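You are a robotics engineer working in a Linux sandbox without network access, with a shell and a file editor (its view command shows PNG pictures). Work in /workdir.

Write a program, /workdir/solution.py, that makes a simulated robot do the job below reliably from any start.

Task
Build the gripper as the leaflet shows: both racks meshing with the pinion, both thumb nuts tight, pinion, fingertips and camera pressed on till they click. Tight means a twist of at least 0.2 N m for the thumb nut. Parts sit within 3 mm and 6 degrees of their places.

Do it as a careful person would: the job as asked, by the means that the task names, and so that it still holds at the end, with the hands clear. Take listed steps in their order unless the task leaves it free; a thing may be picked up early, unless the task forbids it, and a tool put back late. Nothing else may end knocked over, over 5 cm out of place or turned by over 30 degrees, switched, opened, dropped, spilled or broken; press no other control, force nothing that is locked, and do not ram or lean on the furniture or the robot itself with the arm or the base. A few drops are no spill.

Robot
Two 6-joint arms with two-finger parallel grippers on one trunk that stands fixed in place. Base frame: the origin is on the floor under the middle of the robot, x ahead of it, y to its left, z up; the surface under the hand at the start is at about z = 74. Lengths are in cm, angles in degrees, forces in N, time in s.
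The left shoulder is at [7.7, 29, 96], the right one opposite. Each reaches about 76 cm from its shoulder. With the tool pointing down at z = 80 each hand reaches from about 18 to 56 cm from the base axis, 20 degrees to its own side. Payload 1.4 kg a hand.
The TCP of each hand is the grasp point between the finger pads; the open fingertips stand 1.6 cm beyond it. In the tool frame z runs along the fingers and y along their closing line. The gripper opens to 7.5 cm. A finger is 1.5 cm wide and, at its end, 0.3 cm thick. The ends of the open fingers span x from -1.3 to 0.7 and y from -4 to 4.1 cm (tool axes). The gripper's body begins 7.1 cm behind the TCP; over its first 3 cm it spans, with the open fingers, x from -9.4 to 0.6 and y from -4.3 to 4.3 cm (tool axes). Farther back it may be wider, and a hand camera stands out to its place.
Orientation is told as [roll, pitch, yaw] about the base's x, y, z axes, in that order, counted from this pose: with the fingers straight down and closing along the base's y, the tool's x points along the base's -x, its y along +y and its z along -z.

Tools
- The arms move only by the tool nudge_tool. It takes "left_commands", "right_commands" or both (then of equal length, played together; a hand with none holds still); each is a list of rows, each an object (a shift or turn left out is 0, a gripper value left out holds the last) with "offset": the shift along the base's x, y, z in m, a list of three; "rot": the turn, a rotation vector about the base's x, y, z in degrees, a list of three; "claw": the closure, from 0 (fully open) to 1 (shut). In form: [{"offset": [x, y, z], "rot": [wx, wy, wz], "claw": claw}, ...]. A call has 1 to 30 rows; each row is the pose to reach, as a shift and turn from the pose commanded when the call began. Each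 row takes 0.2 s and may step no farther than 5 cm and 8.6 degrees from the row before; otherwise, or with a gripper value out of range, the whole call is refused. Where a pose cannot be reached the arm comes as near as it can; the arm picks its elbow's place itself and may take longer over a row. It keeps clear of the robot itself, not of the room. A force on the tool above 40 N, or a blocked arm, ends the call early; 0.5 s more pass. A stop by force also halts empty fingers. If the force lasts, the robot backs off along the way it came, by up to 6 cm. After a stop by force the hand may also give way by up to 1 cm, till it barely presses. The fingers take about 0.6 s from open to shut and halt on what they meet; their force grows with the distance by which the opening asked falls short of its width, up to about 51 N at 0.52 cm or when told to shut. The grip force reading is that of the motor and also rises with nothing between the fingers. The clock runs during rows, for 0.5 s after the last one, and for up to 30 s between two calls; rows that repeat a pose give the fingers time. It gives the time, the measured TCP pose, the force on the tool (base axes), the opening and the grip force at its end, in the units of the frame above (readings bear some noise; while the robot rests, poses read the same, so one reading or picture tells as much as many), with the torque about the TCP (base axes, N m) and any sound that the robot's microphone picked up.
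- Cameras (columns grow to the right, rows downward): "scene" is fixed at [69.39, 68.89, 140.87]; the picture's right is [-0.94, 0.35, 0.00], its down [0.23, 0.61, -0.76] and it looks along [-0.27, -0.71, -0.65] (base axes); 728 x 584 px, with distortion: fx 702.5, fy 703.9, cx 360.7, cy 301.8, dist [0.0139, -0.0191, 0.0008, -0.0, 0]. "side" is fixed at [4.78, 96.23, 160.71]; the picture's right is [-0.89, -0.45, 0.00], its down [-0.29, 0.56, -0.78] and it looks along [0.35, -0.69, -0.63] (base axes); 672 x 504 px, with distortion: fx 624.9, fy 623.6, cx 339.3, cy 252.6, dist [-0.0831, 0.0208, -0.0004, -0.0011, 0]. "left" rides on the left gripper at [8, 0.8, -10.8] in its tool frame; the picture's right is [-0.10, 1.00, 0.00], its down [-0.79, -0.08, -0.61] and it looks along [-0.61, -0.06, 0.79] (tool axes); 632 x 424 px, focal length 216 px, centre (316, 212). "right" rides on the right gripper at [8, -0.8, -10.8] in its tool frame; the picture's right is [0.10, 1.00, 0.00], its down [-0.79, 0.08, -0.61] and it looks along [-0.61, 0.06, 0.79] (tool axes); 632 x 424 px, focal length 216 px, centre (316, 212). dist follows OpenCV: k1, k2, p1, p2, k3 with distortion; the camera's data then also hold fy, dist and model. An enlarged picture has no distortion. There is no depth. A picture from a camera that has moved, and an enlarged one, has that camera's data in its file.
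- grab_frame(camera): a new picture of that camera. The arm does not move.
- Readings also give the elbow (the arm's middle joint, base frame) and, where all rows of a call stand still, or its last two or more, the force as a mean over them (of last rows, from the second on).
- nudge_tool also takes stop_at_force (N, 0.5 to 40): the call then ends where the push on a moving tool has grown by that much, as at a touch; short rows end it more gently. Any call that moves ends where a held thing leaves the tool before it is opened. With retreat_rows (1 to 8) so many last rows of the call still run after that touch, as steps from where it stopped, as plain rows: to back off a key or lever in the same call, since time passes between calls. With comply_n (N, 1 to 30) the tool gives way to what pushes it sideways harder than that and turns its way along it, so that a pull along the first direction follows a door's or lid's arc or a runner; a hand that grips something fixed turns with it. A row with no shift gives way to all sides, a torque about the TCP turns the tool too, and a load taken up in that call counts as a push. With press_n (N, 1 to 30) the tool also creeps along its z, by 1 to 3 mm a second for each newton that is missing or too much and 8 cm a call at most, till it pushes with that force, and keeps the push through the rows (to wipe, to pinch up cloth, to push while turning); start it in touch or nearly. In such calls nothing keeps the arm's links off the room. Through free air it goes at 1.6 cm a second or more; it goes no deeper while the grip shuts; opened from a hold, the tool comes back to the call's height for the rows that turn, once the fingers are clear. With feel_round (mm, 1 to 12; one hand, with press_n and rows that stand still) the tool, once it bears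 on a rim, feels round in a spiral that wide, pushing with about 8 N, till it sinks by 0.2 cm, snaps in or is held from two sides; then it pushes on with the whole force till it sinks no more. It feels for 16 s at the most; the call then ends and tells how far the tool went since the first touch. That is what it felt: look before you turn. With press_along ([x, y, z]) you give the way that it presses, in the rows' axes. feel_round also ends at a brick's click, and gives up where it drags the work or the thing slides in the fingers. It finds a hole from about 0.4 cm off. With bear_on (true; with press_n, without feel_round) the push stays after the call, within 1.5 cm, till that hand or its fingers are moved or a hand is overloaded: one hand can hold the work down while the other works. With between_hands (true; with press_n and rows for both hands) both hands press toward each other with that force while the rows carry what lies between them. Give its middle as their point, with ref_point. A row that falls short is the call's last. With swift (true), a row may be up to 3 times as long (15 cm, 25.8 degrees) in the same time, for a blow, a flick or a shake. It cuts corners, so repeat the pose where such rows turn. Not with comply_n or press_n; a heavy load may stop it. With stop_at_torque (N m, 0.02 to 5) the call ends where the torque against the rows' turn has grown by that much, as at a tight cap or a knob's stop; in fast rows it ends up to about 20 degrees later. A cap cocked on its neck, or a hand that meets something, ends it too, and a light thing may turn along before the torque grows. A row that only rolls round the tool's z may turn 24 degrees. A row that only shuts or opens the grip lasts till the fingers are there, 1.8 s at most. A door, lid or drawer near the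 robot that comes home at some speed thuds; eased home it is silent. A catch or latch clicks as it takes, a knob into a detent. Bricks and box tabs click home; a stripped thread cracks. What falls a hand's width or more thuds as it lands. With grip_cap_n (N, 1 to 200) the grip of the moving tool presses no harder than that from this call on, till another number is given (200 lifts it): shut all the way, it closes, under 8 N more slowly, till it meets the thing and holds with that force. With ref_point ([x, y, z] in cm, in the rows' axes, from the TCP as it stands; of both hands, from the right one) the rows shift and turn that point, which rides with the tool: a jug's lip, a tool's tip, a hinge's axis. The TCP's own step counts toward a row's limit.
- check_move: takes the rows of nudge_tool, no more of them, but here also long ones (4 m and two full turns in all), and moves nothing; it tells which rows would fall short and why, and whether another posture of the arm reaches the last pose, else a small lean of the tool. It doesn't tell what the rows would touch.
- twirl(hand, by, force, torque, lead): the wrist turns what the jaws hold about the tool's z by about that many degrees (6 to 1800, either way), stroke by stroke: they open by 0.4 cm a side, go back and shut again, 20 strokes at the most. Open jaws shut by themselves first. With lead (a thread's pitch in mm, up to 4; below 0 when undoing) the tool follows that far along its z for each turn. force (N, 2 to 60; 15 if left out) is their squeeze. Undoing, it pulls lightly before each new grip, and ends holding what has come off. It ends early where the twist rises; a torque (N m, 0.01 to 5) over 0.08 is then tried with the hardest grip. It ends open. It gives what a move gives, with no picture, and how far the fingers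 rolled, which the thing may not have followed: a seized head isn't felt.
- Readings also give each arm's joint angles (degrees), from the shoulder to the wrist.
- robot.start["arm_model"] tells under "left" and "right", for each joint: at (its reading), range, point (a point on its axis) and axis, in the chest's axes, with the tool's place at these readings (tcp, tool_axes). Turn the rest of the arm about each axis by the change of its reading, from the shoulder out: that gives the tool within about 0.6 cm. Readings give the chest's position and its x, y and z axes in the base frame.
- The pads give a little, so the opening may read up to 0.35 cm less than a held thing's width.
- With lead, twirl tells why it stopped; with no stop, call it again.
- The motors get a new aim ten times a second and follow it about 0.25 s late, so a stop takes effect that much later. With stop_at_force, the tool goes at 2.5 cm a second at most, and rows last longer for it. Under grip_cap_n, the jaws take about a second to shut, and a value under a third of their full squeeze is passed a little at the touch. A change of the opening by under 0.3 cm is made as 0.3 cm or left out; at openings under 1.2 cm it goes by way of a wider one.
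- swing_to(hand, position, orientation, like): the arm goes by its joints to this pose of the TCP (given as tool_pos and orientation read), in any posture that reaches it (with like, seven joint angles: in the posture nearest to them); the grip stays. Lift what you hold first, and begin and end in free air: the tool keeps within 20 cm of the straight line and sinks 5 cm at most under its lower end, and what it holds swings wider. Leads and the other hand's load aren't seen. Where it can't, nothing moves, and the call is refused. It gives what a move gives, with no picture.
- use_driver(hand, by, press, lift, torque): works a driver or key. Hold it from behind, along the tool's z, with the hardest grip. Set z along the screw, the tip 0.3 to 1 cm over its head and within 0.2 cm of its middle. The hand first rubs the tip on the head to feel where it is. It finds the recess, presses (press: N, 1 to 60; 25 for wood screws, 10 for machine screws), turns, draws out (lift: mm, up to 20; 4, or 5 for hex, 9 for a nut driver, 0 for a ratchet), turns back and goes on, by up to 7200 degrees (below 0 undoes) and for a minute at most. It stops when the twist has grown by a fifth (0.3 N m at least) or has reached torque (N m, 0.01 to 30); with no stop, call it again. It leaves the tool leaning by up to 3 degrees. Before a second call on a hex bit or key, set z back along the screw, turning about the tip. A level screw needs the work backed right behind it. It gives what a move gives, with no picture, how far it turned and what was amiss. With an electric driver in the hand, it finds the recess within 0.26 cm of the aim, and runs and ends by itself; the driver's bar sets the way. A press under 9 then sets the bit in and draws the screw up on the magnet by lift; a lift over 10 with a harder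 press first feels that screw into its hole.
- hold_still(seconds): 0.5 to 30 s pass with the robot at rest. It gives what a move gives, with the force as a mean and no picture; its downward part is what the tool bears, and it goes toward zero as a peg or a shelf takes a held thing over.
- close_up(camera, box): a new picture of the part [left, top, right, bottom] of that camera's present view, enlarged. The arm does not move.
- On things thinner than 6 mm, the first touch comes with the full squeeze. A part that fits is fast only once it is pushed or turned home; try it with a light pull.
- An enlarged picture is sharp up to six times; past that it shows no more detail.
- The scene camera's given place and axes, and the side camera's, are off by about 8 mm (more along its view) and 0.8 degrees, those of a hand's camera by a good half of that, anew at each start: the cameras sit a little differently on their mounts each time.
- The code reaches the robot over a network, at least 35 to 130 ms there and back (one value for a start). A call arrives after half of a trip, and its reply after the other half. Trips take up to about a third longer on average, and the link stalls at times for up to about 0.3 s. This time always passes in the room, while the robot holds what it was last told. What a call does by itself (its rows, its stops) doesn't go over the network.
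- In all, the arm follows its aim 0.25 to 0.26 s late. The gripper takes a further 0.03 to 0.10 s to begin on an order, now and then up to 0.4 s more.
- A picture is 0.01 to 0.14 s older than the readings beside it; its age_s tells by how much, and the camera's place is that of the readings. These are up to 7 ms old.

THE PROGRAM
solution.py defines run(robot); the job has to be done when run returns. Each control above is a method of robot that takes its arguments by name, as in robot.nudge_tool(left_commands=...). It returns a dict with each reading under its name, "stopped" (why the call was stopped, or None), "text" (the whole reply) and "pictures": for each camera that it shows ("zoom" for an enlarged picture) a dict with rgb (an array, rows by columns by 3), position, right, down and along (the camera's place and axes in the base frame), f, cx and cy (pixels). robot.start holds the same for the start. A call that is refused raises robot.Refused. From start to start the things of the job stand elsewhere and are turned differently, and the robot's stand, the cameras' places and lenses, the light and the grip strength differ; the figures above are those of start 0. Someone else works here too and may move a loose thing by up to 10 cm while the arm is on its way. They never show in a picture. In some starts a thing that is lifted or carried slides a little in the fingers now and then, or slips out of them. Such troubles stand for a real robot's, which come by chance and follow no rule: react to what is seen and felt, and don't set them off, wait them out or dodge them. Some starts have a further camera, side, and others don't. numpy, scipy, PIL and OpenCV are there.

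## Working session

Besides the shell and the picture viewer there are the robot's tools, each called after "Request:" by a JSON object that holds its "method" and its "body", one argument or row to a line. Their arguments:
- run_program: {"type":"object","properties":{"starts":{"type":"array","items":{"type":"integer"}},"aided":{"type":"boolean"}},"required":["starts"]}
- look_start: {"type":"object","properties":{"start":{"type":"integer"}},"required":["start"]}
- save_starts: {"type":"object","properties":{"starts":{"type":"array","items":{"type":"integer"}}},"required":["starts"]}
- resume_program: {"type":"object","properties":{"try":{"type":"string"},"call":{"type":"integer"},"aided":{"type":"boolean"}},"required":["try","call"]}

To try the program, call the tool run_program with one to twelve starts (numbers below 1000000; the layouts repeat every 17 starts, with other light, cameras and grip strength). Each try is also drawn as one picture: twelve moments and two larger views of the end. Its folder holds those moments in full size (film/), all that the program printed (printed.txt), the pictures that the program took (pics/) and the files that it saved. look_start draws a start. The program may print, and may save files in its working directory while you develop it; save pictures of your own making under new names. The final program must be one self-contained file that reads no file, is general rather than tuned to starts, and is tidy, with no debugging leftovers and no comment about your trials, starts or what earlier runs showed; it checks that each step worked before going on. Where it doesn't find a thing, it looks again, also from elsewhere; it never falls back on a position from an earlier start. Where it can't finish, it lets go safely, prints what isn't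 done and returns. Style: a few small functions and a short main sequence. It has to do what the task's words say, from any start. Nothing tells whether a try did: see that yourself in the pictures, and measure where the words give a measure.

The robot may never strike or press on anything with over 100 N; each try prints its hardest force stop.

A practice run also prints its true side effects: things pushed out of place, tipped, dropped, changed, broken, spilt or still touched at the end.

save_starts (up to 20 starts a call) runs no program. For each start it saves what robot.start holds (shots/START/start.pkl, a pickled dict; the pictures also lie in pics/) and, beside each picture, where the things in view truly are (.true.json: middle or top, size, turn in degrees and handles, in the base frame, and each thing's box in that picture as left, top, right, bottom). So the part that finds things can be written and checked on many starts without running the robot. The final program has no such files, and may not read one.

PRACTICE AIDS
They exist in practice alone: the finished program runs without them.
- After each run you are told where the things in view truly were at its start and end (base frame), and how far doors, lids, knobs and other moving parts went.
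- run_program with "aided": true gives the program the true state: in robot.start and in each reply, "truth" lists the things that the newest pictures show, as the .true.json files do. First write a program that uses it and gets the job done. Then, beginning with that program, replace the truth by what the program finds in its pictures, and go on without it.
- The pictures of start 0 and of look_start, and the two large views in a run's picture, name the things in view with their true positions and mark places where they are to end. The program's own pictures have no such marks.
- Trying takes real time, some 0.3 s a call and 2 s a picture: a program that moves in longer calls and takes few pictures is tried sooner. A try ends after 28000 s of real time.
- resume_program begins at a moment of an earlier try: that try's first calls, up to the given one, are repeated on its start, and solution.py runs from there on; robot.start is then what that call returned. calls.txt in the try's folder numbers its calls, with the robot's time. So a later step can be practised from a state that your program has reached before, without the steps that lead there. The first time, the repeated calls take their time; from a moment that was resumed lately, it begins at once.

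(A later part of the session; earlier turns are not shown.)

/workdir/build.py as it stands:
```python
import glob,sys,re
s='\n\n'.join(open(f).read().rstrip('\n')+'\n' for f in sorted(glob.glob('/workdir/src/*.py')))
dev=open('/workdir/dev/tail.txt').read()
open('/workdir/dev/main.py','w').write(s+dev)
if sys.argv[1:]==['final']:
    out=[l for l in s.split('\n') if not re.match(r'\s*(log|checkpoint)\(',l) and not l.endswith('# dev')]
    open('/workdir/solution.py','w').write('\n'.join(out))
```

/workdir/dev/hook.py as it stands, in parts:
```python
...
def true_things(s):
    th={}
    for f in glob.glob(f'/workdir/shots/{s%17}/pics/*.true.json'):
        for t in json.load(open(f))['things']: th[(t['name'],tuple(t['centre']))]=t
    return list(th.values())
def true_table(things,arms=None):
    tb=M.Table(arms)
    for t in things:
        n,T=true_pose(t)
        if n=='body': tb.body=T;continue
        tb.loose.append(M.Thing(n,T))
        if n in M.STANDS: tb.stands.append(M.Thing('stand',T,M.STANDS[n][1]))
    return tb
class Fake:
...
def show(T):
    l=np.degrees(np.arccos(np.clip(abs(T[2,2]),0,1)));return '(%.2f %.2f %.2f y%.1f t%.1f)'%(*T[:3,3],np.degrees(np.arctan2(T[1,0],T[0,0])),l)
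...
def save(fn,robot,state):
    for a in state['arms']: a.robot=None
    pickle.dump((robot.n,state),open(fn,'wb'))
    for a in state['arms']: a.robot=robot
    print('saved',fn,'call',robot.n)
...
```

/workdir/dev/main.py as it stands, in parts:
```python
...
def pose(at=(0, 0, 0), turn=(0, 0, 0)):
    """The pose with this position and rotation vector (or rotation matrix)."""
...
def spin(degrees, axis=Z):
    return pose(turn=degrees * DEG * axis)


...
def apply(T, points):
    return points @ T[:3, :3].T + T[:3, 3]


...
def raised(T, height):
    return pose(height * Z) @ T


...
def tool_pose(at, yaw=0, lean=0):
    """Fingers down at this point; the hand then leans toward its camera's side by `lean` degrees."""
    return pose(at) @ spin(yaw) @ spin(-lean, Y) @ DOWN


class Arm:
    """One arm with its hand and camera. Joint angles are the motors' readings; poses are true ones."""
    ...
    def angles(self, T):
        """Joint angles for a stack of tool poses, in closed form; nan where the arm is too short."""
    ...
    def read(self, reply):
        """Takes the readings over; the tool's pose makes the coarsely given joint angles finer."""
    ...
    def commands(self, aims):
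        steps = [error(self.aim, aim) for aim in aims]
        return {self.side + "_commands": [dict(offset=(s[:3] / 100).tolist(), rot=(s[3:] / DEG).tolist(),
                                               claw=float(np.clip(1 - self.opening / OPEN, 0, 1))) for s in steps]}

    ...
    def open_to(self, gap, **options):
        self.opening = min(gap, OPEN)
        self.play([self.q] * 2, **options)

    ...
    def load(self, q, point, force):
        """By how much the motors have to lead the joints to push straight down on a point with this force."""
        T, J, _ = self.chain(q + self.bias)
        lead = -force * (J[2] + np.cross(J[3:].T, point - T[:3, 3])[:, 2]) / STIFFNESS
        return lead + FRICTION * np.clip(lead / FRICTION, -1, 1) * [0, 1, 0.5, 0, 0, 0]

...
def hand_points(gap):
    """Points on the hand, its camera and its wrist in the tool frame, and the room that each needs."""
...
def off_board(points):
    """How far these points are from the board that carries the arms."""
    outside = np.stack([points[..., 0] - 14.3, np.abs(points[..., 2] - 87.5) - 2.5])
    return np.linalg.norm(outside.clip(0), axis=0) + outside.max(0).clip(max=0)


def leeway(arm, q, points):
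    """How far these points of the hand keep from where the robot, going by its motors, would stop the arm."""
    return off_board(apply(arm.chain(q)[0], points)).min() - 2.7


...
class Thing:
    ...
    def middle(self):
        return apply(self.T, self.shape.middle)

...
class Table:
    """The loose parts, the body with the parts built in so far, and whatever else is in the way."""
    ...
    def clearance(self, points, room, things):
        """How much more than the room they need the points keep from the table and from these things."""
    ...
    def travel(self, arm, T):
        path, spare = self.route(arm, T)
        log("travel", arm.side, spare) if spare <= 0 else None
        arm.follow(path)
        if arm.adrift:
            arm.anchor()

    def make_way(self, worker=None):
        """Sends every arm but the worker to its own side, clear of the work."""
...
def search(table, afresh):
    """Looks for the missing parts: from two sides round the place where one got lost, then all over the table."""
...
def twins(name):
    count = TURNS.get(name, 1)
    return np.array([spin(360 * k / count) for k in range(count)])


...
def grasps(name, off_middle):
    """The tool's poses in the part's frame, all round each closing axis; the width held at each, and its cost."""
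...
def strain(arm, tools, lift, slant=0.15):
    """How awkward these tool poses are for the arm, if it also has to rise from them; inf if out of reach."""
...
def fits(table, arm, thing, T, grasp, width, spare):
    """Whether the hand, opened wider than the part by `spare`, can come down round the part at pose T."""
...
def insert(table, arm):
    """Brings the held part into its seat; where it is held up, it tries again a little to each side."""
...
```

```bash
cd /workdir/dev; cat > t_near.py <<'E'
from hook import *
from main import *
B=[]
for f in sorted(glob.glob('/workdir/runs/03[67]_*/1begin*.pkl')):
    try: n,tb,side=pickle.load(open(f,'rb'))
    except Exception as e: print(f,e);continue
    B.append([a.bias for a in tb.arms])
B=np.array(B);np.save('/workdir/data/biases.npy',B);print(B.shape,np.degrees(B).std((0,1)),np.degrees(B).mean((0,1)))
def best(tb,th,skews):
    holds,widths,_=grasps(th.name,False);poses=th.T@twins(th.name)[:12];out=[]
    for sk in skews:
        H=holds@sk
        for arm in tb.arms:
            tools=poses[:,None]@H;lean=np.degrees(np.arccos(-tools[...,2,2].clip(-1,1)))
            ok=(np.abs((poses[:,None]@holds)[...,2,1])<.15)&(lean<62)
            for t,g in np.argwhere(ok):
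                T=tools[t,g];q=arm.angles(T)
                if min(arm.room(q),arm.room(arm.angles(raised(T,5))))<3: continue
                pts,room=hand_points(min(widths[g]+1.6,7.5))
                if tb.clearance(apply(T,pts),room,[])<=0: continue
                out.append(min(leeway(arm,arm.angles(raised(T,up)),pts) for up in (0,2.4,4.8)))
    return max(out,default=-9)
S=lambda a,b:pose([0,0,1.05-.4*abs(a)/20])@spin(a,X)@spin(b,Z)@pose(-1.05*Z)
for s in (2,10,3,13,16,7):
    arms=[Arm(Fake(s),h) for h in('left','right')];tb=true_table(true_things(s),arms)
    for th in tb.loose:
        if th.middle[0]<23:
            R=[]
            for b in B[::2]:
                arms[0].bias,arms[1].bias=b
                R.append([best(tb,th,sk) for sk in ([np.eye(4)],[S(15,0),S(-15,0)],[S(25,0),S(-25,0)],[S(0,25),S(0,-25)])])
            R=np.array(R);print(s,th.name,th.middle[:2].round(),'min',R.min(0).round(1),'med',np.median(R,0).round(1),flush=True)
E
timeout 550 python3 t_near.py
```

```text
(16, 2, 6) [1.41 0.31 0.57 1.59 1.58 2.33] [-0.17  0.3  -0.03  0.18  0.19 -0.4 ]
2 servo [19. 18.] min [0.1 0.  0.3 0.1] med [0.8 0.6 0.8 0.5]
2 spacer [22. -8.] min [5.2 4.3 4.6 4. ] med [5.7 5.  5.3 4.7]
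2 nut [22.  8.] min [3.3 4.5 4.2 2.3] med [3.4 4.9 4.4 2.9]
2 tip [18. -4.] min [-2.4 -1.  -5.  -3.2] med [-2.  -0.5 -4.9 -2.3]
10 bearing [23. 31.] min [4.3 3.7 4.  4.1] med [5.6 4.7 5.1 5.4]
10 spacer [18. 16.] min [ 0.5 -0.2  0.  -0.7] med [ 0.8  0.1  0.5 -0.3]
10 pinion [22. 12.] min [ 2.9  4.4 -9.   0.9] med [ 3.1  4.6 -9.   1.4]
10 tip [20. -1.] min [ 0.8  1.1 -5.1 -1.5] med [ 1.3  1.3 -5.  -1.1]
3 pinion [21.  4.] min [ 1.9  3.2 -9.  -0.1] med [ 2.2  3.7 -9.   0.5]
3 nut [22. 14.] min [3.1 4.4 3.8 2.5] med [3.3 4.7 4.4 2.8]
13 camera [22.  4.] min [2.1 4.  3.9 2. ] med [2.5 4.4 4.1 2.3]
16 bearing [21. 10.] min [3.7 3.1 3.3 3.8] med [4.3 3.4 3.6 4. ]
16 nut [22. 16.] min [2.1 3.2 2.7 1.4] med [2.2 3.8 3.3 1.8]
```

```bash
cd /workdir/dev; cat > t_near2.py <<'E'
from hook import *
from main import *
B=np.load('/workdir/data/biases.npy')
for s,nm in ((2,'tip'),(2,'servo'),(10,'spacer'),(10,'tip')):
    arms=[Arm(Fake(s),h) for h in('left','right')];tb=true_table(true_things(s),arms);tb.body=None
    th=min((t for t in tb.loose if t.name==nm),key=lambda t:t.middle[0]);print(s,nm,show(th.T))
    for b in [np.zeros((2,6)),*B[::2]]:
        arms[0].bias,arms[1].bias=b;o=[]
        for om in (False,True):
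            holds,widths,ex=grasps(nm,om);poses=th.T@twins(nm)[:12]
            for arm in arms:
                c=strain(arm,poses[:,None]@holds,5)
                ok=[(t,g) for t,g in np.argwhere(c<np.inf) if fits(tb,arm,th,poses[t],holds[g],widths[g],1.6)]
                if ok:
                    t,g=max(ok,key=lambda tg:min(leeway(arm,arm.angles(raised(poses[tg[0]]@holds[tg[1]],up)),hand_points(widths[tg[1]]+1.6)[0]) for up in (0,2.4,4.8)))
                    T=poses[t]@holds[g];o.append('%s %s n%d w%.1f z%s x%s lee %.1f'%(om,arm.side,len(ok),widths[g],T[:3,2].round(1),T[:3,0].round(1),min(leeway(arm,arm.angles(raised(T,up)),hand_points(widths[g]+1.6)[0]) for up in (0,2.4,4.8))))
            if o: break
        print('  ',o[:2])
E
timeout 550 python3 t_near2.py; cat ../shots/2/pics/*scene*.true.json | python3 -c "
import json,sys
for t in json.load(sys.stdin)['things']:
    if 'tip' in t['name']: print(t)"
```

```text
2 tip (18.73 -3.87 74.75 y-155.0 t90.0)
   []
   []
   []
   []
   []
   []
   []
   []
   []
2 servo (19.89 19.02 74.00 y-134.0 t0.0)
   ['False left n3 w2.0 z[-0.5 -0.6 -0.6] x[-0.4 -0.5  0.8] lee 1.1']
   ['False left n1 w2.0 z[-0.5 -0.6 -0.6] x[-0.4 -0.5  0.8] lee 0.1']
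   ['False left n2 w2.0 z[-0.5 -0.6 -0.6] x[-0.4 -0.5  0.8] lee 1.3']
   ['False left n2 w2.0 z[-0.5 -0.6 -0.6] x[-0.4 -0.5  0.8] lee 0.7']
   ['False left n3 w2.0 z[-0.5 -0.6 -0.6] x[-0.4 -0.5  0.8] lee 1.6']
   ['False left n3 w2.0 z[-0.5 -0.6 -0.6] x[-0.4 -0.5  0.8] lee 0.4']
   ['False left n3 w2.0 z[-0.5 -0.6 -0.6] x[-0.4 -0.5  0.8] lee 0.8']
   ['False left n3 w2.0 z[-0.5 -0.6 -0.6] x[-0.4 -0.5  0.8] lee 3.0']
   ['False left n2 w2.0 z[-0.5 -0.6 -0.6] x[-0.4 -0.5  0.8] lee 0.5']
10 spacer (17.50 16.00 74.00 y-112.0 t0.0)
   ['False left n4 w1.4 z[-0.6  0.1 -0.8] x[-0.8  0.1  0.6] lee 0.8', 'False right n1 w1.4 z[-0.6  0.2 -0.8] x[-0.7  0.3  0.6] lee 0.2']
   ['False left n4 w1.4 z[-0.6  0.1 -0.8] x[-0.8  0.1  0.6] lee 0.9']
   ['False left n4 w1.4 z[-0.6 -0.1 -0.8] x[-0.8 -0.1  0.6] lee 0.7', 'False right n2 w1.4 z[-0.6  0.2 -0.8] x[-0.7  0.3  0.6] lee 0.6']
   ['False left n2 w1.4 z[-0.6 -0.1 -0.8] x[-0.8 -0.1  0.6] lee 0.5', 'False right n1 w1.4 z[-0.6  0.2 -0.8] x[-0.7  0.3  0.6] lee 0.4']
   ['False left n4 w1.4 z[-0.6 -0.1 -0.8] x[-0.8 -0.1  0.6] lee 0.8', 'False right n1 w1.4 z[-0.6  0.2 -0.8] x[-0.7  0.3  0.6] lee 0.2']
   ['False left n4 w1.4 z[-0.6  0.1 -0.8] x[-0.8  0.1  0.6] lee 0.7']
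   ['False left n5 w1.4 z[-0.6  0.1 -0.8] x[-0.8  0.1  0.6] lee 0.8']
   ['False left n6 w1.4 z[-0.6 -0.1 -0.8] x[-0.8 -0.1  0.6] lee 1.1']
   ['False left n4 w1.4 z[-0.6  0.1 -0.8] x[-0.8  0.1  0.6] lee 0.8']
10 tip (19.05 -1.39 74.75 y4.0 t90.0)
   []
   []
   []
   []
   []
   []
   []
   []
   []
{'name': 'rubber fingertip', 'centre': [51.4, -12.7, 74.7], 'size': [1.5, 2.3, 2.5], 'yaw': -119.0, 'tilt': 90, 'foot_top_z': [74.0, 75.5], 'box': [239, 303, 259, 322]}
{'name': 'rubber fingertip', 'centre': [17.6, -4.4, 74.7], 'size': [1.5, 2.3, 2.5], 'yaw': -50.0, 'tilt': 90, 'foot_top_z': [74.0, 75.5], 'box': [440, 283, 459, 302]}
```

```bash
cd /workdir/dev; sed -i "s/print(s,nm,show(th.T))/tb.loose=[th];tb.stands=[];print(s,nm,show(th.T))/; s/((2,'tip'),(2,'servo'),(10,'spacer'),(10,'tip'))/((2,'tip'),(10,'tip'))/" t_near2.py; timeout 550 python3 t_near2.py; grep -n "check_move" *.py | head
```

```text
2 tip (18.73 -3.87 74.75 y-155.0 t90.0)
   ['True left n2 w2.3 z[-0.6 -0.3 -0.8] x[-0.7 -0.3  0.6] lee 0.4', 'True right n2 w2.3 z[-0.6 -0.3 -0.8] x[-0.7 -0.3  0.6] lee 0.4']
   ['True left n2 w2.3 z[-0.6 -0.3 -0.8] x[-0.7 -0.3  0.6] lee 1.5']
   ['True right n2 w2.3 z[-0.6 -0.3 -0.8] x[-0.7 -0.3  0.6] lee 0.3']
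   ['True right n2 w2.3 z[-0.6 -0.3 -0.8] x[-0.7 -0.3  0.6] lee 0.3']
   ['True left n2 w2.3 z[-0.6 -0.3 -0.8] x[-0.7 -0.3  0.6] lee 0.2', 'True right n2 w2.3 z[-0.6 -0.3 -0.8] x[-0.7 -0.3  0.6] lee 0.6']
   ['True left n2 w2.3 z[-0.6 -0.3 -0.8] x[-0.7 -0.3  0.6] lee 0.7']
   ['True left n2 w2.3 z[-0.6 -0.3 -0.8] x[-0.7 -0.3  0.6] lee 1.7']
   ['True left n2 w2.3 z[-0.6 -0.3 -0.8] x[-0.7 -0.3  0.6] lee 0.2', 'True right n2 w2.3 z[-0.6 -0.3 -0.8] x[-0.7 -0.3  0.6] lee 0.5']
   ['True left n2 w2.3 z[-0.6 -0.3 -0.8] x[-0.7 -0.3  0.6] lee 0.3']
10 tip (19.05 -1.39 74.75 y4.0 t90.0)
   ['False left n2 w2.3 z[-0.5 -0.  -0.9] x[-0.9 -0.1  0.5] lee 1.2', 'False right n2 w2.3 z[-0.5 -0.  -0.9] x[-0.9 -0.1  0.5] lee 1.2']
   ['False left n2 w2.3 z[-0.5 -0.  -0.9] x[-0.9 -0.1  0.5] lee 2.2', 'False right n2 w2.3 z[-0.5 -0.  -0.9] x[-0.9 -0.1  0.5] lee 0.2']
   ['False left n2 w2.3 z[-0.5 -0.  -0.9] x[-0.9 -0.1  0.5] lee 0.9', 'False right n2 w2.3 z[-0.5 -0.  -0.9] x[-0.9 -0.1  0.5] lee 1.3']
   ['False left n2 w2.3 z[-0.5 -0.  -0.9] x[-0.9 -0.1  0.5] lee 0.8', 'False right n2 w2.3 z[-0.5 -0.  -0.9] x[-0.9 -0.1  0.5] lee 1.2']
   ['False left n2 w2.3 z[-0.5 -0.  -0.9] x[-0.9 -0.1  0.5] lee 0.9', 'False right n2 w2.3 z[-0.5 -0.  -0.9] x[-0.9 -0.1  0.5] lee 1.3']
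   ['False left n2 w2.3 z[-0.5 -0.  -0.9] x[-0.9 -0.1  0.5] lee 1.4', 'False right n2 w2.3 z[-0.5 -0.  -0.9] x[-0.9 -0.1  0.5] lee 0.2']
   ['False left n2 w2.3 z[-0.5 -0.  -0.9] x[-0.9 -0.1  0.5] lee 3.2']
   ['False left n2 w2.3 z[-0.5 -0.  -0.9] x[-0.9 -0.1  0.5] lee 0.6', 'False right n2 w2.3 z[-0.5 -0.  -0.9] x[-0.9 -0.1  0.5] lee 0.8']
   ['False left n2 w2.3 z[-0.5 -0.  -0.9] x[-0.9 -0.1  0.5] lee 1.2', 'False right n2 w2.3 z[-0.5 -0.  -0.9] x[-0.9 -0.1  0.5] lee 0.6']
```

```bash
cd /workdir; cat > solution.py <<'E'
import sys; sys.path.insert(0,'/workdir/dev')
from hook import *
from main import *
def run(robot):
    arms=[Arm(robot,h) for h in('left','right')];tb=Table(arms);tb.make_way(arms[0]);arm=arms[0]
    arm.open_to(4.1);out=[]
    tb.travel(arm,tool_pose([32,8,92]))
    for yaw,lean,z in product(range(-150,91,30),(-40,-30,-15,0,20,40),(76,80)):
        xs=30-.5*np.arange(29);Ts=[tool_pose([x,8,z],yaw,lean) for x in xs];q=arm.angles(np.array(Ts))
        if arm.room(q)[0]<1: continue
        r=robot.check_move(**arm.commands(Ts))
        out.append((yaw,lean,z,q,r['text']))
    pickle.dump(out,open('board.pkl','wb'));print(out[5][-1]);print(out[40][-1])
E
python3 build.py
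```

```text
(no output)
```

Request:
{"method": "run_program", "body": {
  "starts": [2]
}}

```text
start 2: the program ran to its end; ended at 15 s after 95 calls; force stops 0; side effects: none; picture: runs/038_start2/film.png
truly, at the start (base frame, cm): gripper body middle [42.4, 6.4, 77.8], turned 95.0 degrees; servo middle [19.2, 18.3, 76.2], turned -134.0 degrees; ball bearing middle [31.4, 20.1, 75.5], turned -87.0 degrees; cover plate middle [37.6, -13.4, 75.7], turned 21.0 degrees; gear rack middle [37.7, 26.6, 76.4], turned -72.0 degrees; black spacer middle [22.4, -8.3, 75.1], turned -41.0 degrees; gripper finger middle [28.2, 4.6, 77.0], turned -169.0 degrees; gear rack middle [27.2, 15.8, 76.4], turned -179.0 degrees; black spacer middle [44.2, 32.2, 75.1], turned -70.0 degrees; gripper finger middle [35.1, -30.2, 77.0], turned 83.0 degrees; brass pinion middle [37.1, 16.9, 74.9], turned 140.0 degrees; thumb nut middle [22.5, 8.3, 74.6], turned 122.0 degrees; rubber fingertip middle [51.4, -12.7, 74.7], turned -119.0 degrees; thumb nut middle [28.3, -1.3, 74.6], turned -4.0 degrees; rubber fingertip middle [17.6, -4.4, 74.7], turned -50.0 degrees; wrist camera middle [50.6, -4.8, 74.8], turned -73.0 degrees
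truly, at the end (base frame, cm): gripper body middle [42.4, 6.4, 77.8], turned 95.0 degrees; servo middle [19.2, 18.3, 76.2], turned -134.0 degrees; ball bearing middle [31.4, 20.1, 75.5], turned -87.0 degrees; cover plate middle [37.6, -13.4, 75.7], turned 21.0 degrees; gear rack middle [37.7, 26.6, 76.4], turned -72.0 degrees; black spacer middle [22.4, -8.3, 75.1], turned -41.0 degrees; gripper finger middle [28.2, 4.6, 77.0], turned -169.0 degrees; gear rack middle [27.2, 15.8, 76.4], turned -179.0 degrees; black spacer middle [44.2, 32.2, 75.1], turned -70.0 degrees; gripper finger middle [35.1, -30.2, 77.0], turned 83.0 degrees; brass pinion middle [37.1, 16.9, 74.9], turned 140.0 degrees; thumb nut middle [22.5, 8.3, 74.6], turned 122.0 degrees; rubber fingertip middle [51.4, -12.7, 74.7], turned -119.0 degrees; thumb nut middle [28.3, -1.3, 74.6], turned -4.0 degrees; rubber fingertip middle [17.6, -4.4, 74.7], turned -50.0 degrees; wrist camera middle [50.6, -4.8, 74.8], turned -73.0 degrees
left hand would fall short: row 6, 7, 8, 9, 10, 11, 12, 13, 14, 15, 16, 17, 18, 19, 20, 21, 22, 23, 24, 25, 26, 27, 28, 29 (row 6: the arm would meet the robot's body; short by 0.5 cm and 0.0 degrees; no clear posture reaches the last pose from here)
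left hand would fall short: row 16, 17, 18, 19, 20, 21, 22, 23, 24, 25, 26, 27, 28, 29 (row 16: the arm would meet the robot's body; short by 0.8 cm and 0.0 degrees; no clear posture reaches the last pose from here)
```

```bash
cd /workdir/dev; python3 - <<'E'
from hook import *
from main import *
import re
arm=Arm(Fake(2),'left');pts=hand_points(4.1)[0]
o={}
for yaw,lean,z,q,t in pickle.load(open('../runs/038_start2/board.pkl','rb')):
    m=re.search(r'row (\d+): ([^;]*)',t)
    if not m: s='  all '
    else:
        k=int(m[1])-1
        if 'body' not in m[2]: s=' lim%2.0f'%(30-k/2)
        else:
            T=tool_pose([30-k/2+.25,8,z],yaw,lean);d=off_board(apply(T,pts));i=d.argmin()
            s='%4.1f:%4.1f@%3.0f,%2.0f,%3.0f'%(T[0,3],d.min(),*pts[i])
    o.setdefault((yaw,z),[]).append('%3d %-22s'%(lean,s))
for k,v in o.items(): print(k,'|'.join(v))
E
```

```text
(-150, 76) -40 30.2:-2.3@ -9, 0,-23  |-30 28.2:-1.8@ -9,-2,-19  |-15 27.8: 1.3@ -9,-2,-17  |  0 26.2: 2.4@ -9,-5, -7  | 20 24.2: 1.7@ -9,-5, -6  
(-150, 80) -40 28.8:-1.9@ -9,-2,-17  |-30 28.2: 0.1@ -9, 0,-17  |-15 27.8: 1.8@ -9,-5, -7  |  0 26.2: 1.5@ -9,-5, -6  | 20 21.8:-0.9@ -9,-5, -6  
(-120, 76) -40 26.2:-1.0@ -7,-4,-21  |-30 25.2:-0.3@ -7,-4,-19  |-15 25.2: 2.0@ -7,-4,-17  |  0 24.8: 2.6@ -9,-5, -7  | 20 23.2: 1.6@ -9,-5, -6  | 40 21.8: 1.6@ -9,-5, -6  
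(-120, 80) -40 25.8:-0.2@ -7,-4,-17  |-30 25.8: 1.5@ -7,-4,-17  |-15 25.2: 1.6@ -9,-5, -7  |  0 24.8: 1.7@ -9,-5, -6  | 20 21.8:-0.0@ -9,-5, -6  | 40 20.2: 0.4@ -9,-5, -6  
(-90, 76) -40 20.8: 1.7@ -4,-5,-17  |-30 20.8: 1.7@ -4,-5,-17  |-15 20.8: 2.1@ -4,-5,-17  |  0 20.8: 2.6@ -9,-5, -7  | 20 20.8: 1.8@ -9,-5, -7  | 40 20.8: 1.8@ -9,-5, -6  
(-90, 80) -40 20.8: 1.7@ -4,-5,-17  |-30 20.8: 1.8@  1,-5, -6  |-15 20.8: 1.8@ -1,-5, -6  |  0 20.8: 1.8@ -9,-5, -6  | 20 20.8: 1.8@ -9,-5, -6  | 40 20.8: 1.8@ -8,-5, -6  
(-60, 76) -30 18.8: 1.4@  9,-2,-10  |-15 19.8: 0.3@ 10,-2,-12  |  0 20.2:-1.0@ 10,-2,-12  | 20 22.8: 0.4@  9,-2,-13  | 40 23.8: 1.2@ -2,-4,-17  
(-60, 80) -30 18.8: 1.5@  1,-5, -6  |-15 19.8: 1.8@  1,-5, -6  |  0 20.2: 0.1@  9,-2,-10  | 20 21.2:-1.7@ 10,-2,-12  | 40 23.8: 0.3@  8,-2,-13  
(-30, 76) -30 16.8:-0.8@  9,-2,-10  |-15 17.8:-2.0@  9,-2,-10  |  0 18.8:-2.5@  7,-2,-12  | 20 28.2: 1.6@  9,-2,-13  | 40 29.8: 3.5@ -0,-2,-21  
(-30, 80) -30 18.2: 3.2@  9,-2,-10  |-15 18.2: 2.0@  9,-2,-10  |  0 18.8: 0.1@  9,-2,-10  | 20 20.8:-2.4@  8,-2,-11  | 40 29.8: 1.4@  8,-2,-13  
(0, 76) -40   all                 |-30   all                 |-15   all                 |  0 16.8:-2.5@  7,-2,-12  | 20 30.2: 2.6@ 10,-2,-12  | 40 30.2: 2.8@  0, 0,-21  
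(0, 80) -40 17.2: 4.3@  9,-2,-10  |-30 17.2: 3.2@  9,-2,-10  |-15 16.8: 2.0@  9,-2,-10  |  0 16.8: 0.1@  9,-2,-10  | 20 18.8:-2.4@  8,-2,-11  | 40 30.2: 0.9@  8,-2,-13  
(30, 76) -40 16.2: 0.6@  9, 2,-10  |-30 16.8:-0.8@  9, 2,-10  |-15 17.8:-2.0@  9, 1,-10  |  0 18.8:-2.5@  7, 2,-12  | 20 28.8: 2.0@ 10, 2,-12  | 40 30.2: 3.9@ -0, 2,-21  
(30, 80) -40 18.2: 4.1@  1, 4, -3  |-30 18.2: 3.2@  9, 2,-10  |-15 18.2: 2.0@  9,-2,-10  |  0 18.8: 0.1@  9,-2,-10  | 20 20.8:-2.4@  8,-1,-11  | 40 30.2: 1.9@  8, 2,-13  
(60, 76) -40 18.8: 2.5@  9, 2,-10  |-30 18.8: 1.4@  9, 2,-10  |-15 19.8: 0.3@ 10, 2,-12  |  0 20.2:-1.0@ 10, 2,-12  | 20 24.8: 2.2@  9, 2,-13  
(60, 80) -40 18.8: 2.0@  1, 5, -6  |-30 18.8: 1.5@  1, 5, -6  |-15 19.8: 1.8@  1, 5, -6  |  0 20.2: 0.1@  9, 2,-10  | 20  lim22                
(90, 76) -40  lim24                |-30  lim26                
(90, 80) -40  lim24                |-30  lim26                
```

```bash
cd /workdir/dev; python3 - <<'E'
from hook import *
from main import *
import re
arm=Arm(Fake(2),'left');pts=hand_points(4.1)[0]
D=[]
for yaw,lean,z,q,t in pickle.load(open('../runs/038_start2/board.pkl','rb')):
    m=re.search(r'row (\d+): ([^;]*)',t)
    if m and 'body' in m[2] and int(m[1])>1: D.append((yaw,lean,z,apply(tool_pose([30-(int(m[1])-1)/2+.25,8,z],yaw,lean),pts)))
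def dist(P,x,lo,hi):
    o=np.stack([P[:,0]-x,np.abs(P[:,2]-(lo+hi)/2)-(hi-lo)/2]);return np.linalg.norm(o.clip(0),axis=0)+o.max(0).clip(max=0)
R=[]
for lo in range(70,90):
  for hi in range(lo+1,93):
    d=np.array([dist(P,14.3,lo,hi).min() for *_,P in D]);R.append((np.abs(d-np.median(d)).mean(),lo,hi,np.median(d)))
R.sort();print(R[:6]);_,lo,hi,_=R[0]
print([(y,l,z,round(float(dist(P,14.3,lo,hi).min()),1)) for y,l,z,P in D])
E
python3 -c "
import cv2
a=cv2.imread('/workdir/shots/2/pics/000_scene.png');import glob;print(glob.glob('/workdir/shots/2/pics/*.png'))"
```

```text
[(np.float64(0.3061050444748346), 80, 85, np.float64(1.7061926333947546)), (np.float64(0.3081455860932326), 79, 85, np.float64(1.6264443389044958)), (np.float64(0.3183427005405661), 80, 84, np.float64(1.8000000000000007)), (np.float64(0.3271812202249462), 78, 85, np.float64(1.6188303120670593)), (np.float64(0.33420078900878125), 79, 84, np.float64(1.795)), (np.float64(0.34374357417816087), 77, 85, np.float64(1.6188303120670593))]
[(-150, -40, 80, 1.8), (-150, -30, 76, 1.1), (-150, -30, 80, 1.5), (-150, -15, 76, 1.7), (-150, -15, 80, 1.7), (-150, 0, 76, 1.5), (-150, 0, 80, 1.6), (-150, 20, 76, 1.6), (-150, 20, 80, 2.9), (-120, -40, 76, 0.3), (-120, -40, 80, 1.7), (-120, -30, 76, 1.7), (-120, -30, 80, 1.6), (-120, -15, 76, 1.5), (-120, -15, 80, 1.5), (-120, 0, 76, 1.7), (-120, 0, 80, 1.8), (-120, 20, 76, 1.5), (-120, 20, 80, 2.7), (-120, 40, 76, 2.1), (-120, 40, 80, 2.4), (-90, -40, 76, 1.8), (-90, -40, 80, 1.8), (-90, -30, 76, 1.8), (-90, -30, 80, 1.8), (-90, -15, 76, 1.8), (-90, -15, 80, 1.8), (-90, 0, 76, 1.8), (-90, 0, 80, 1.9), (-90, 20, 76, 1.8), (-90, 20, 80, 1.8), (-90, 40, 76, 1.8), (-90, 40, 80, 1.8), (-60, -30, 76, 1.5), (-60, -30, 80, 1.5), (-60, -15, 76, 1.8), (-60, -15, 80, 1.9), (-60, 0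, 76, 1.1), (-60, 0, 80, 1.7), (-60, 20, 76, -0.2), (-60, 20, 80, 1.4), (-60, 40, 76, 0.2), (-60, 40, 80, -0.1), (-30, -30, 76, 1.8), (-30, -30, 80, 1.9), (-30, -15, 76, 1.8), (-30, -15, 80, 2.1), (-30, 0, 76, 1.1), (-30, 0, 80, 1.7), (-30, 20, 76, 1.0), (-30, 20, 80, 1.4), (-30, 40, 76, 1.2), (-30, 40, 80, 1.0), (0, -40, 80, 1.6), (0, -30, 80, 1.9), (0, -15, 80, 1.7), (0, 0, 76, 1.1), (0, 0, 80, 1.8), (0, 20, 80, 1.4), (30, -40, 76, 1.9), (30, -40, 80, 1.7), (30, -30, 76, 1.8), (30, -30, 80, 1.9), (30, -15, 76, 1.8), (30, -15, 80, 2.1), (30, 0, 76, 1.1), (30, 0, 80, 1.7), (30, 20, 76, 1.5), (30, 20, 80, 1.4), (60, -40, 76, 2.0), (60, -40, 80, 1.8), (60, -30, 76, 1.5), (60, -30, 80, 1.5), (60, -15, 76, 1.8), (60, -15, 80, 1.9), (60, 0, 76, 1.1), (60, 0, 80, 1.7), (60, 20, 76, 1.8)]
['/workdir/shots/2/pics/000_scene.png', '/workdir/shots/2/pics/000_left.png', '/workdir/shots/2/pics/000_right.png', '/workdir/shots/2/pics/000_side.png']
```

View /workdir/start0/pics/000_scene.png

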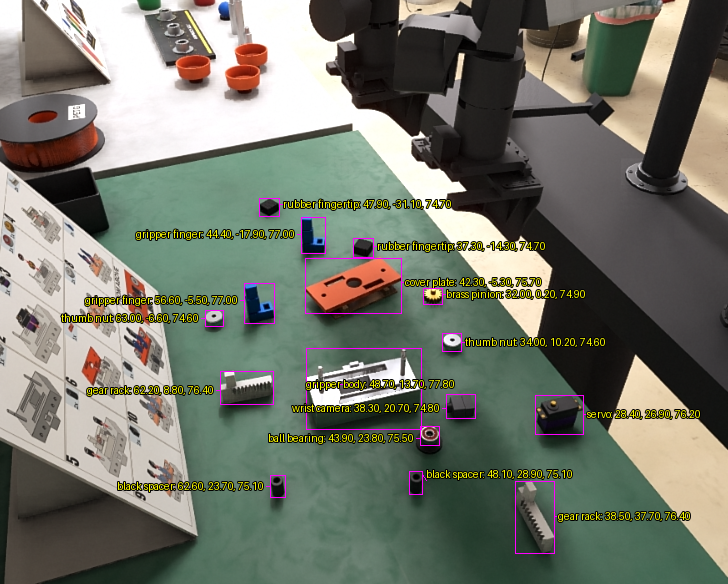

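```bash
cd /workdir; grep -n "^nut\|^stroke\|TROUBLE" runs/037_start32/log.txt | sed 's/^[0-9]*://' | awk '/^nut/{printf "%s %s %s %s | ",$2,$3,$4,$5; next}{print}' | sed 's/stroke //; s/tilt //; s/foot //; s/top [0-9.]* //;s/, 77.8//' | cut -c1-150 | head -60; for c in 644 645; do sed -n "/^#$c /,/^#$((c+1)) /p" runs/037_start32/replies.txt | grep -v "^left\|chest\|elbow" | cut -c1-250; done
```

```text
0 6.77 False 0 | 180 178.06 None [-0.3, 0.02, 0.08] [2.5, 2.6, 16.0] (5.22 -0.01 6.7 yaw -21 0) body [34.1, -4.7] 82.0
1 6.75 False 0 | 180 177.96 None [-0.16, -0.1, 0.09] [2.6, 1.5, 17.4] (5.22 -0.01 6.7 yaw 163 0) body [34.0, -4.7] 82.0
2 6.72 False 0 | 180 178.16 None [-0.37, -0.02, 0.07] [2.5, 3.1, 17.4] (5.22 -0.01 6.6 yaw -12 0) body [34.0, -4.6] 83.0
TROUBLE the right arm was stopped: stopped in row 2 (right hand): the force on the tool passed its limit at 40 N (the readings are from after the stop
0 6.69 False 0 | 180 178.45 None [-0.01, -0.07, 0.09] [1.3, 2.2, 18.2] (5.22 -0.01 6.6 yaw 171 0) body [33.9, -4.7] 83.0
1 6.63 False 0 | 180 178.78 None [-0.02, -0.07, 0.06] [1.9, 1.3, 16.2] (5.24 -0.10 6.5 yaw -3 0) body [33.8, -4.7] 84.0
2 6.58 False 0 | 180 177.86 None [-0.09, -0.19, 0.09] [1.5, 2.1, 18.0] (5.24 -0.09 6.5 yaw -180 0) body [33.7, -4.7] 85.0
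3 6.51 False 0 | 180 178.02 None [-0.11, -0.12, 0.07] [1.6, 1.6, 17.7] (5.25 0.02 6.4 yaw 3 0) body [33.6, -4.7] 86.0
4 6.46 False 0 | 180 178.56 None [-0.18, -0.07, 0.09] [2.5, 2.2, 16.2] (5.25 0.02 6.4 yaw -176 0) body [33.5, -4.7] 86.0
5 6.39 False 0 | 180 178.14 None [-0.15, -0.07, 0.11] [2.1, 2.6, 17.5] (5.16 -0.08 6.3 yaw 5 0) body [33.4, -4.7] 87.0
6 6.35 False 0 | 180 177.61 None [-0.13, -0.07, 0.23] [1.9, 2.2, 17.3] (5.16 0.02 6.3 yaw -174 0) body [33.3, -4.7] 87.0
7 6.3 False 0 | 180 141.05 True [-0.35, -0.01, -0.13] [-3.1, -1.9, 0.6] (5.17 0.03 6.3 yaw 46 0) body [33.2, -4.7] 88.0
8 6.26 True 0 | 40 34.82 None [-0.28, 0.44, 0.11] [-0.7, -1.1, 15.7] (5.17 0.03 6.2 yaw 11 0) body [33.2, -4.7] 88.0
9 6.23 False 1 | 180 98.71 True [0.03, -0.15, -0.08] [-0.3, 0.4, 1.7] (5.27 0.03 6.2 yaw -90 0) body [33.1, -4.8] 88.0
10 6.2 True 2 | 40 35.84 None [-0.26, 0.29, 0.1] [-1.7, -0.8, 15.4] (5.18 0.04 6.2 yaw -125 0) body [33.1, -4.8] 89.0
11 6.17 False 3 | 180 64.34 True [-0.12, -0.2, -0.17] [0.1, 2.2, 1.0] (5.19 -0.06 6.2 yaw 170 0) body [33.0, -4.8] 89.0
12 6.17 True 4 | 40 33.74 None [-0.06, 0.04, 0.3] [-2.7, -3.3, 14.8] (5.19 -0.06 6.2 yaw 147 0) body [33.0, -4.8] 89.0
13 6.16 False 5 | 180 3.95 True [0.16, -0.2, -0.2] [2.7, 5.7, 1.6] (5.20 0.05 6.2 yaw 144 0) body [33.2, -4.8] 90.0
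14 6.16 True 6 | 40 33.23 None [-0.01, 0.14, 0.17] [-2.0, -3.7, 16.7] (5.22 -0.04 6.2 yaw 110 0) body [33.2, -4.8] 91.0
15 6.16 True 7 | 40 32.66 None [-0.5, 0.5, 0.19] [-1.9, -2.5, 15.3] (5.22 0.06 6.2 yaw 77 0) body [33.2, -4.9] 91.0
16 6.15 True 8 | 40 -2.17 True [0.13, -0.2, 0.03] [-0.1, -0.4, 1.4] (5.14 -0.03 6.2 yaw 78 0) body [33.1, -4.8] 92.0
0 6.76 False 0 | 180 179.11 None [-0.07, 0.08, 0.12] [2.8, 0.7, 16.8] (5.24 -0.03 6.2 yaw 78 0) (-5.17 0.03 foot 6.7 top 8.0 yaw -139 tilt 0) body [33
1 6.74 False 0 | 180 179.57 None [0.09, 0.08, 0.1] [2.5, 1.7, 14.6] (5.22 0.06 6.2 yaw 78 0) (-5.18 0.04 foot 6.7 top 8.0 yaw -167 tilt 0) body [33.0,
2 6.72 False 0 | 180 178.27 None [0.2, 0.14, 0.08] [3.2, -0.9, 18.6] (5.22 0.06 6.2 yaw 78 0) (-5.19 -0.06 foot 6.7 top 8.0 yaw 98 tilt 0) body [33.0,
3 6.71 False 0 | 180 177.87 None [-0.15, 0.15, 0.08] [2.4, 0.1, 18.5] (5.22 -0.04 6.2 yaw 78 0) (-5.18 0.04 foot 6.7 top 8.0 yaw -73 tilt 0) body [32.
4 6.69 False 0 | 180 178.38 None [0.0, 0.2, 0.11] [2.7, 0.0, 18.8] (5.22 -0.04 6.2 yaw 78 0) (-5.18 0.04 foot 6.6 top 7.9 yaw 111 tilt 0) body [32.9, 
TROUBLE the right arm was stopped: stopped in row 2 (right hand): the force on the tool passed its limit at 40 N (the readings are from after the stop
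0 6.67 False 0 | 180 178.07 None [-0.05, -0.04, 0.07] [2.3, 4.2, 14.9] (5.24 0.07 6.2 yaw 79 0) (-5.17 0.03 foot 6.6 top 7.9 yaw 0 tilt 0) body [33.1,
1 6.65 False 0 | 180 178.39 None [-0.05, 0.15, 0.1] [3.2, 1.5, 18.0] (5.20 0.05 6.2 yaw 79 0) (-5.20 -0.05 foot 6.5 top 7.8 yaw -167 tilt 0) body [32.
2 6.63 False 0 | 180 177.94 None [-0.16, 0.09, 0.08] [1.6, 1.3, 18.3] (5.20 0.05 6.2 yaw 78 0) (-5.20 0.05 foot 6.5 top 7.8 yaw 17 tilt 0) body [32.8,
3 6.6 False 0 | 180 179.08 None [-0.12, 0.1, 0.1] [2.4, 2.1, 17.9] (5.28 0.04 6.2 yaw 78 0) (-5.12 0.06 foot 6.4 top 7.7 yaw -162 tilt 0) body [32.7, 
4 6.58 False 0 | 180 178.45 None [-0.01, 0.01, 0.12] [1.9, 1.1, 17.3] (5.19 -0.06 6.2 yaw 78 0) (-5.22 0.06 foot 6.4 top 7.7 yaw 19 tilt 0) body [32.6
5 6.54 False 0 | 180 178.22 None [-0.22, 0.07, 0.11] [1.8, 2.5, 17.2] (5.17 -0.07 6.2 yaw 78 0) (-5.24 -0.03 foot 6.3 top 7.6 yaw -157 tilt 0) body [3
6 6.52 False 0 | 180 178.14 None [-0.04, -0.05, 0.09] [1.2, 0.6, 17.6] (5.26 0.03 6.2 yaw 79 0) (-5.16 -0.02 foot 6.3 top 7.6 yaw 25 tilt 0) body [32.
7 6.49 False 0 | 180 178.28 None [-0.01, -0.08, 0.1] [0.9, 0.4, 17.8] (5.26 0.03 6.2 yaw 78 0) (-5.16 0.08 foot 6.2 top 7.5 yaw -153 tilt 0) body [32.
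8 6.46 False 0 | 180 177.59 None [-0.04, -0.05, 0.09] [2.4, 1.5, 17.6] (5.25 0.02 6.2 yaw 79 0) (-5.18 -0.01 foot 6.2 top 7.5 yaw 35 tilt 0) body [32.
9 6.43 False 0 | 180 38.96 True [-0.06, -0.09, -0.24] [0.1, 3.2, 2.0] (5.15 0.01 6.2 yaw 78 0) (-5.28 -0.02 foot 6.2 top 7.5 yaw 3 tilt 0) body [32.3,
10 6.4 True 0 | 40 22.89 True [0.02, -0.03, -0.05] [2.4, 2.3, 2.6] (5.23 0.00 6.2 yaw 78 0) (-5.13 0.02 foot 6.2 top 7.5 yaw -5 tilt 0) body [32.4, -5
11 6.38 True 0 | 40 0.04 True [0.02, -0.05, 0.03] [0.3, 0.8, 2.6] (5.23 0.00 6.2 yaw 78 0) (-5.14 0.12 foot 6.2 top 7.5 yaw -6 tilt 0) body [32.4, -5.
12 6.34 True 0 | 40 -0.05 True [-0.05, -0.11, 0.05] [-0.2, 1.2, 1.3] (5.23 0.00 6.2 yaw 78 0) (-5.14 0.12 foot 6.2 top 7.5 yaw -6 tilt 0) body [32.4, 
13 6.3 True 0 | 40 0.44 True [-0.05, -0.19, 0.01] [1.1, 1.2, 3.0] (5.22 -0.01 6.2 yaw 79 0) (-5.15 -0.07 foot 6.2 top 7.5 yaw -6 tilt 0) body [32.3, -
14 6.27 True 0 | 40 0.55 True [-0.03, -0.02, 0.0] [0.8, 0.5, 2.7] (5.22 -0.01 6.2 yaw 79 0) (-5.15 -0.07 foot 6.2 top 7.5 yaw -6 tilt 0) body [32.3, -
TROUBLE the right arm cannot reach call 1290 t 1985.6
#644 nudge_tool {'stop_at_torque': 0.16} rows=29
t: 971.0
right_tool_pos: [33.32, 1.46, 82.21]
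right_orientation: [2.8, 0.5, -50.2]
right_wrist_force: [2.5, 3.1, 17.4]
right_torque: [-0.37, -0.02, 0.07]
right_finger_gap: 2.38
right_grip_force: 50.3
right_joint angles: [42.8, 35.8, 0.0, 94.4, 47.0, 89.6, 93.1]
right joints allow a turn about the tool's z of: [20.0, -220.0]
#645 nudge_tool {} rows=3
#645 nudge_tool {} rows=3
t: 971.8
right_tool_pos: [33.3, 1.34, 81.99]
right_orientation: [2.6, 0.3, -51.0]
right_wrist_force: [-0.4, -0.3, 1.1]
right_torque: [-0.02, -0.05, -0.01]
right_finger_gap: 3.47
right_grip_force: 0.1
right_joint angles: [42.8, 35.8, 0.0, 94.9, 46.7, 89.8, 93.9]
right joints allow a turn about the tool's z of: [20.0, -220.0]
stops so far: 1, the hardest at 40 N
stopped in row 2 (right hand): the force on the tool passed its limit at 40 N (the readings are from after the stop); the commanded pose is now the measured one
#646 nudge_tool {} rows=1
```

```bash
cd /workdir; cat > dev/rep.py <<'E'
import re,sys,ast
def calls(run):
    out={}
    for m in re.finditer(r'^#(\d+) (\w+) (\{.*?\}) rows=(\d+)\n(.*?)(?=^#\d+ |\Z)',open(f'/workdir/runs/{run}/replies.txt').read(),re.S|re.M):
        d=dict(n=int(m[1]),tool=m[2],args=m[3],rows=int(m[4]),extra=[])
        for l in m[5].splitlines():
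            k,_,v=l.partition(': ')
            try: d[k]=ast.literal_eval(v)
            except Exception: d['extra'].append(l)
        out[d['n']]=d
    return out
if __name__=='__main__':
    C=calls(sys.argv[1]);side=sys.argv[2]
    for n in range(int(sys.argv[3]),int(sys.argv[4])+1):
        c=C[n]
        if 't' in c and side+'_tool_pos' in c: print(n,c['args'][1:-1][:22],c['rows'],c['t'],c[side+'_tool_pos'],c[side+'_orientation'],'F',c[side+'_wrist_force'],c[side+'_torque'],'gap',c[side+'_finger_gap'],c[side+'_grip_force'],[e[:50] for e in c['extra'] if not e.startswith('stops so')] or '')
E
ls runs/037_start32/*screw*; python3 dev/rep.py 037_start32 right 940 1000 | cut -c1-190
```

```text
runs/037_start32/10screw_613.pkl
runs/037_start32/11screw_969.pkl
941  6 1429.5 [31.88, -9.14, 84.11] [7.5, -1.6, -57.5] F [2.2, 1.2, 0.6] [0.0, 0.1, 0.01] gap 2.34 49.5 
945  2 1431.5 [31.84, -9.22, 84.02] [7.4, -1.9, -57.5] F [1.9, 1.1, 0.6] [0.05, 0.05, 0.02] gap 2.34 49.7 
946  2 1432.5 [31.7, -9.31, 83.92] [7.1, -1.9, -57.4] F [1.3, -0.7, 0.7] [0.04, 0.03, 0.02] gap 2.34 49.8 
947  2 1433.4 [31.89, -9.18, 83.91] [7.8, -1.9, -57.5] F [1.4, -1.0, 0.7] [0.09, 0.04, 0.02] gap 2.34 50.2 
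948  2 1434.4 [31.68, -9.3, 83.78] [7.4, -1.9, -57.4] F [2.2, -0.3, 0.6] [0.04, 0.07, 0.04] gap 2.34 49.7 
952  5 1437.2 [31.39, -9.46, 84.89] [7.5, -1.9, -57.4] F [0.5, 1.2, 0.3] [0.02, 0.01, 0.01] gap 2.34 49.8 
953  4 1438.6 [31.82, -9.23, 83.94] [5.1, -0.6, -57.8] F [0.3, 0.8, -1.3] [-0.04, -0.05, 0.04] gap 2.34 49.9 
957  6 1441.6 [31.87, -9.09, 84.22] [6.0, -0.7, -57.6] F [2.1, 0.3, 0.3] [0.03, 0.02, 0.01] gap 2.34 49.6 
961  6 1444.4 [31.62, -9.24, 83.13] [4.6, -1.0, -57.5] F [3.1, 0.3, 1.1] [-0.07, 0.21, 0.08] gap 2.34 50.3 
965  2 1446.4 [31.63, -9.23, 83.08] [4.7, -1.0, -57.6] F [3.1, 0.8, 0.7] [0.02, 0.08, 0.06] gap 4.33 0.1 
966  6 1448.2 [31.58, -9.27, 86.22] [5.8, -1.0, -57.6] F [0.2, -1.2, -0.7] [0.07, -0.01, 0.05] gap 4.33 0.1 
970  30 1455.9 [31.56, -9.25, 86.22] [5.8, -1.0, -57.5] F [1.6, -0.6, -0.6] [0.04, 0.0, 0.03] gap 4.33 0.1 
971  4 1457.2 [31.55, -9.24, 86.22] [5.8, -1.0, -57.5] F [0.8, -0.1, 0.3] [0.06, 0.0, 0.01] gap 4.33 0.0 
972  29 1463.7 [31.3, -9.65, 84.96] [-1.4, -1.6, 121.4] F [-0.2, -1.3, 0.7] [-0.03, 0.04, -0.07] gap 3.74 0.0 
974  6 1466.0 [31.21, -9.83, 83.73] [-1.0, -0.6, 121.5] F [-2.5, -1.8, 7.8] [0.01, 0.0, 0.07] gap 3.71 0.1 
975  4 1467.3 [31.22, -9.83, 83.73] [-1.0, -0.6, 121.4] F [-1.8, -1.3, 8.6] [0.07, 0.02, 0.07] gap 3.71 0.1 
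976  4 1468.7 [31.2, -9.8, 83.73] [-1.0, -0.6, 121.4] F [-1.3, -1.9, 8.3] [0.03, 0.01, 0.1] gap 3.71 0.1 
977  4 1470.0 [31.22, -9.81, 83.73] [-1.0, -0.6, 121.4] F [-1.9, -0.6, 8.3] [0.08, 0.0, 0.07] gap 3.71 0.0 
978  4 1471.4 [31.2, -9.78, 83.73] [-1.0, -0.6, 121.4] F [-2.2, -1.7, 8.4] [0.09, -0.02, 0.03] gap 3.71 0.2 
979  4 1472.8 [31.21, -9.78, 83.73] [-1.0, -0.5, 121.4] F [-2.4, -2.1, 8.7] [0.14, -0.07, 0.05] gap 3.71 0.0 
980  2 1473.7 [31.63, -9.47, 83.8] [-2.3, -0.6, 121.4] F [1.5, 1.0, 1.8] [-0.07, 0.01, -0.04] gap 0.0 39.2 
981  2 1474.7 [31.57, -9.41, 83.56] [-2.1, -0.9, 121.4] F [0.5, -0.4, 16.0] [-0.01, 0.18, -0.06] gap 0.0 38.5 
982 'stop_at_torque': 0.16 29 1482.7 [31.68, -9.4, 83.63] [5.5, 0.9, -57.4] F [2.8, 0.7, 16.8] [-0.07, 0.08, 0.12] gap 0.0 38.7 
983  3 1483.8 [32.89, -8.48, 83.96] [7.0, 1.2, -58.1] F [-4.0, -2.9, 4.1] [0.05, -0.01, -0.08] gap 3.47 0.2 
984 'swift': True 12 1486.8 [30.8, -10.67, 83.72] [0.6, 0.7, 120.1] F [-2.8, -2.1, 7.9] [0.09, -0.03, -0.07] gap 3.47 0.1 
986  4 1488.6 [30.88, -10.63, 83.69] [0.6, 0.7, 120.9] F [-3.6, -2.5, 9.9] [0.13, -0.06, -0.04] gap 3.43 0.1 
987  4 1489.9 [30.88, -10.63, 83.69] [0.6, 0.7, 120.9] F [-4.8, -3.0, 8.7] [0.14, -0.07, 0.04] gap 3.47 0.0 
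988  4 1491.3 [30.9, -10.66, 83.69] [0.6, 0.7, 121.0] F [-3.3, -2.1, 8.7] [0.17, -0.11, 0.01] gap 3.47 0.0 
989  4 1492.7 [30.94, -10.68, 83.68] [0.6, 0.7, 120.9] F [-3.1, -0.3, 8.3] [0.1, -0.1, 0.01] gap 3.47 0.0 
990  4 1494.0 [30.93, -10.65, 83.68] [0.6, 0.7, 121.1] F [-3.3, 0.2, 9.2] [0.12, -0.1, -0.01] gap 3.47 0.1 
991  2 1495.0 [31.65, -10.02, 83.76] [-1.7, 0.4, 121.4] F [2.0, 2.8, 0.3] [0.01, -0.08, -0.01] gap 0.0 38.6 
992  2 1496.0 [31.64, -9.92, 83.53] [-1.8, 0.0, 121.3] F [-0.3, -0.3, 15.6] [-0.1, 0.11, -0.08] gap 0.0 38.7 
993 'stop_at_torque': 0.16 29 1503.9 [31.02, -10.17, 83.66] [6.4, 3.1, -57.5] F [2.5, 1.7, 14.6] [0.09, 0.08, 0.1] gap 0.0 38.9 
994  3 1505.1 [32.27, -9.24, 83.83] [5.3, 0.8, -57.6] F [-4.7, -5.2, 5.2] [-0.01, 0.08, 0.07] gap 3.51 0.0 
995 'swift': True 12 1508.1 [31.86, -10.82, 83.34] [-0.9, 1.7, 120.0] F [-0.5, -2.8, 5.2] [-0.03, -0.09, -0.1] gap 3.47 0.1 
997  4 1510.0 [31.88, -8.99, 82.61] [-2.5, -1.4, 122.1] F [1.3, 2.5, -0.5] [-0.06, -0.02, -0.03] gap 3.51 0.1 
998  4 1511.3 [31.88, -9.03, 82.6] [-2.5, -1.3, 121.9] F [1.4, 0.5, 0.9] [-0.06, 0.03, 0.01] gap 3.51 0.1 
999  4 1512.7 [31.89, -9.06, 82.6] [-2.5, -1.3, 121.8] F [0.6, -1.8, -0.2] [-0.03, 0.04, -0.01] gap 3.51 0.0 
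1000  4 1514.0 [31.84, -8.96, 82.59] [-2.5, -1.3, 122.0] F [1.3, 0.7, 1.4] [-0.05, 0.02, 0.02] gap 3.51 0.1 
```

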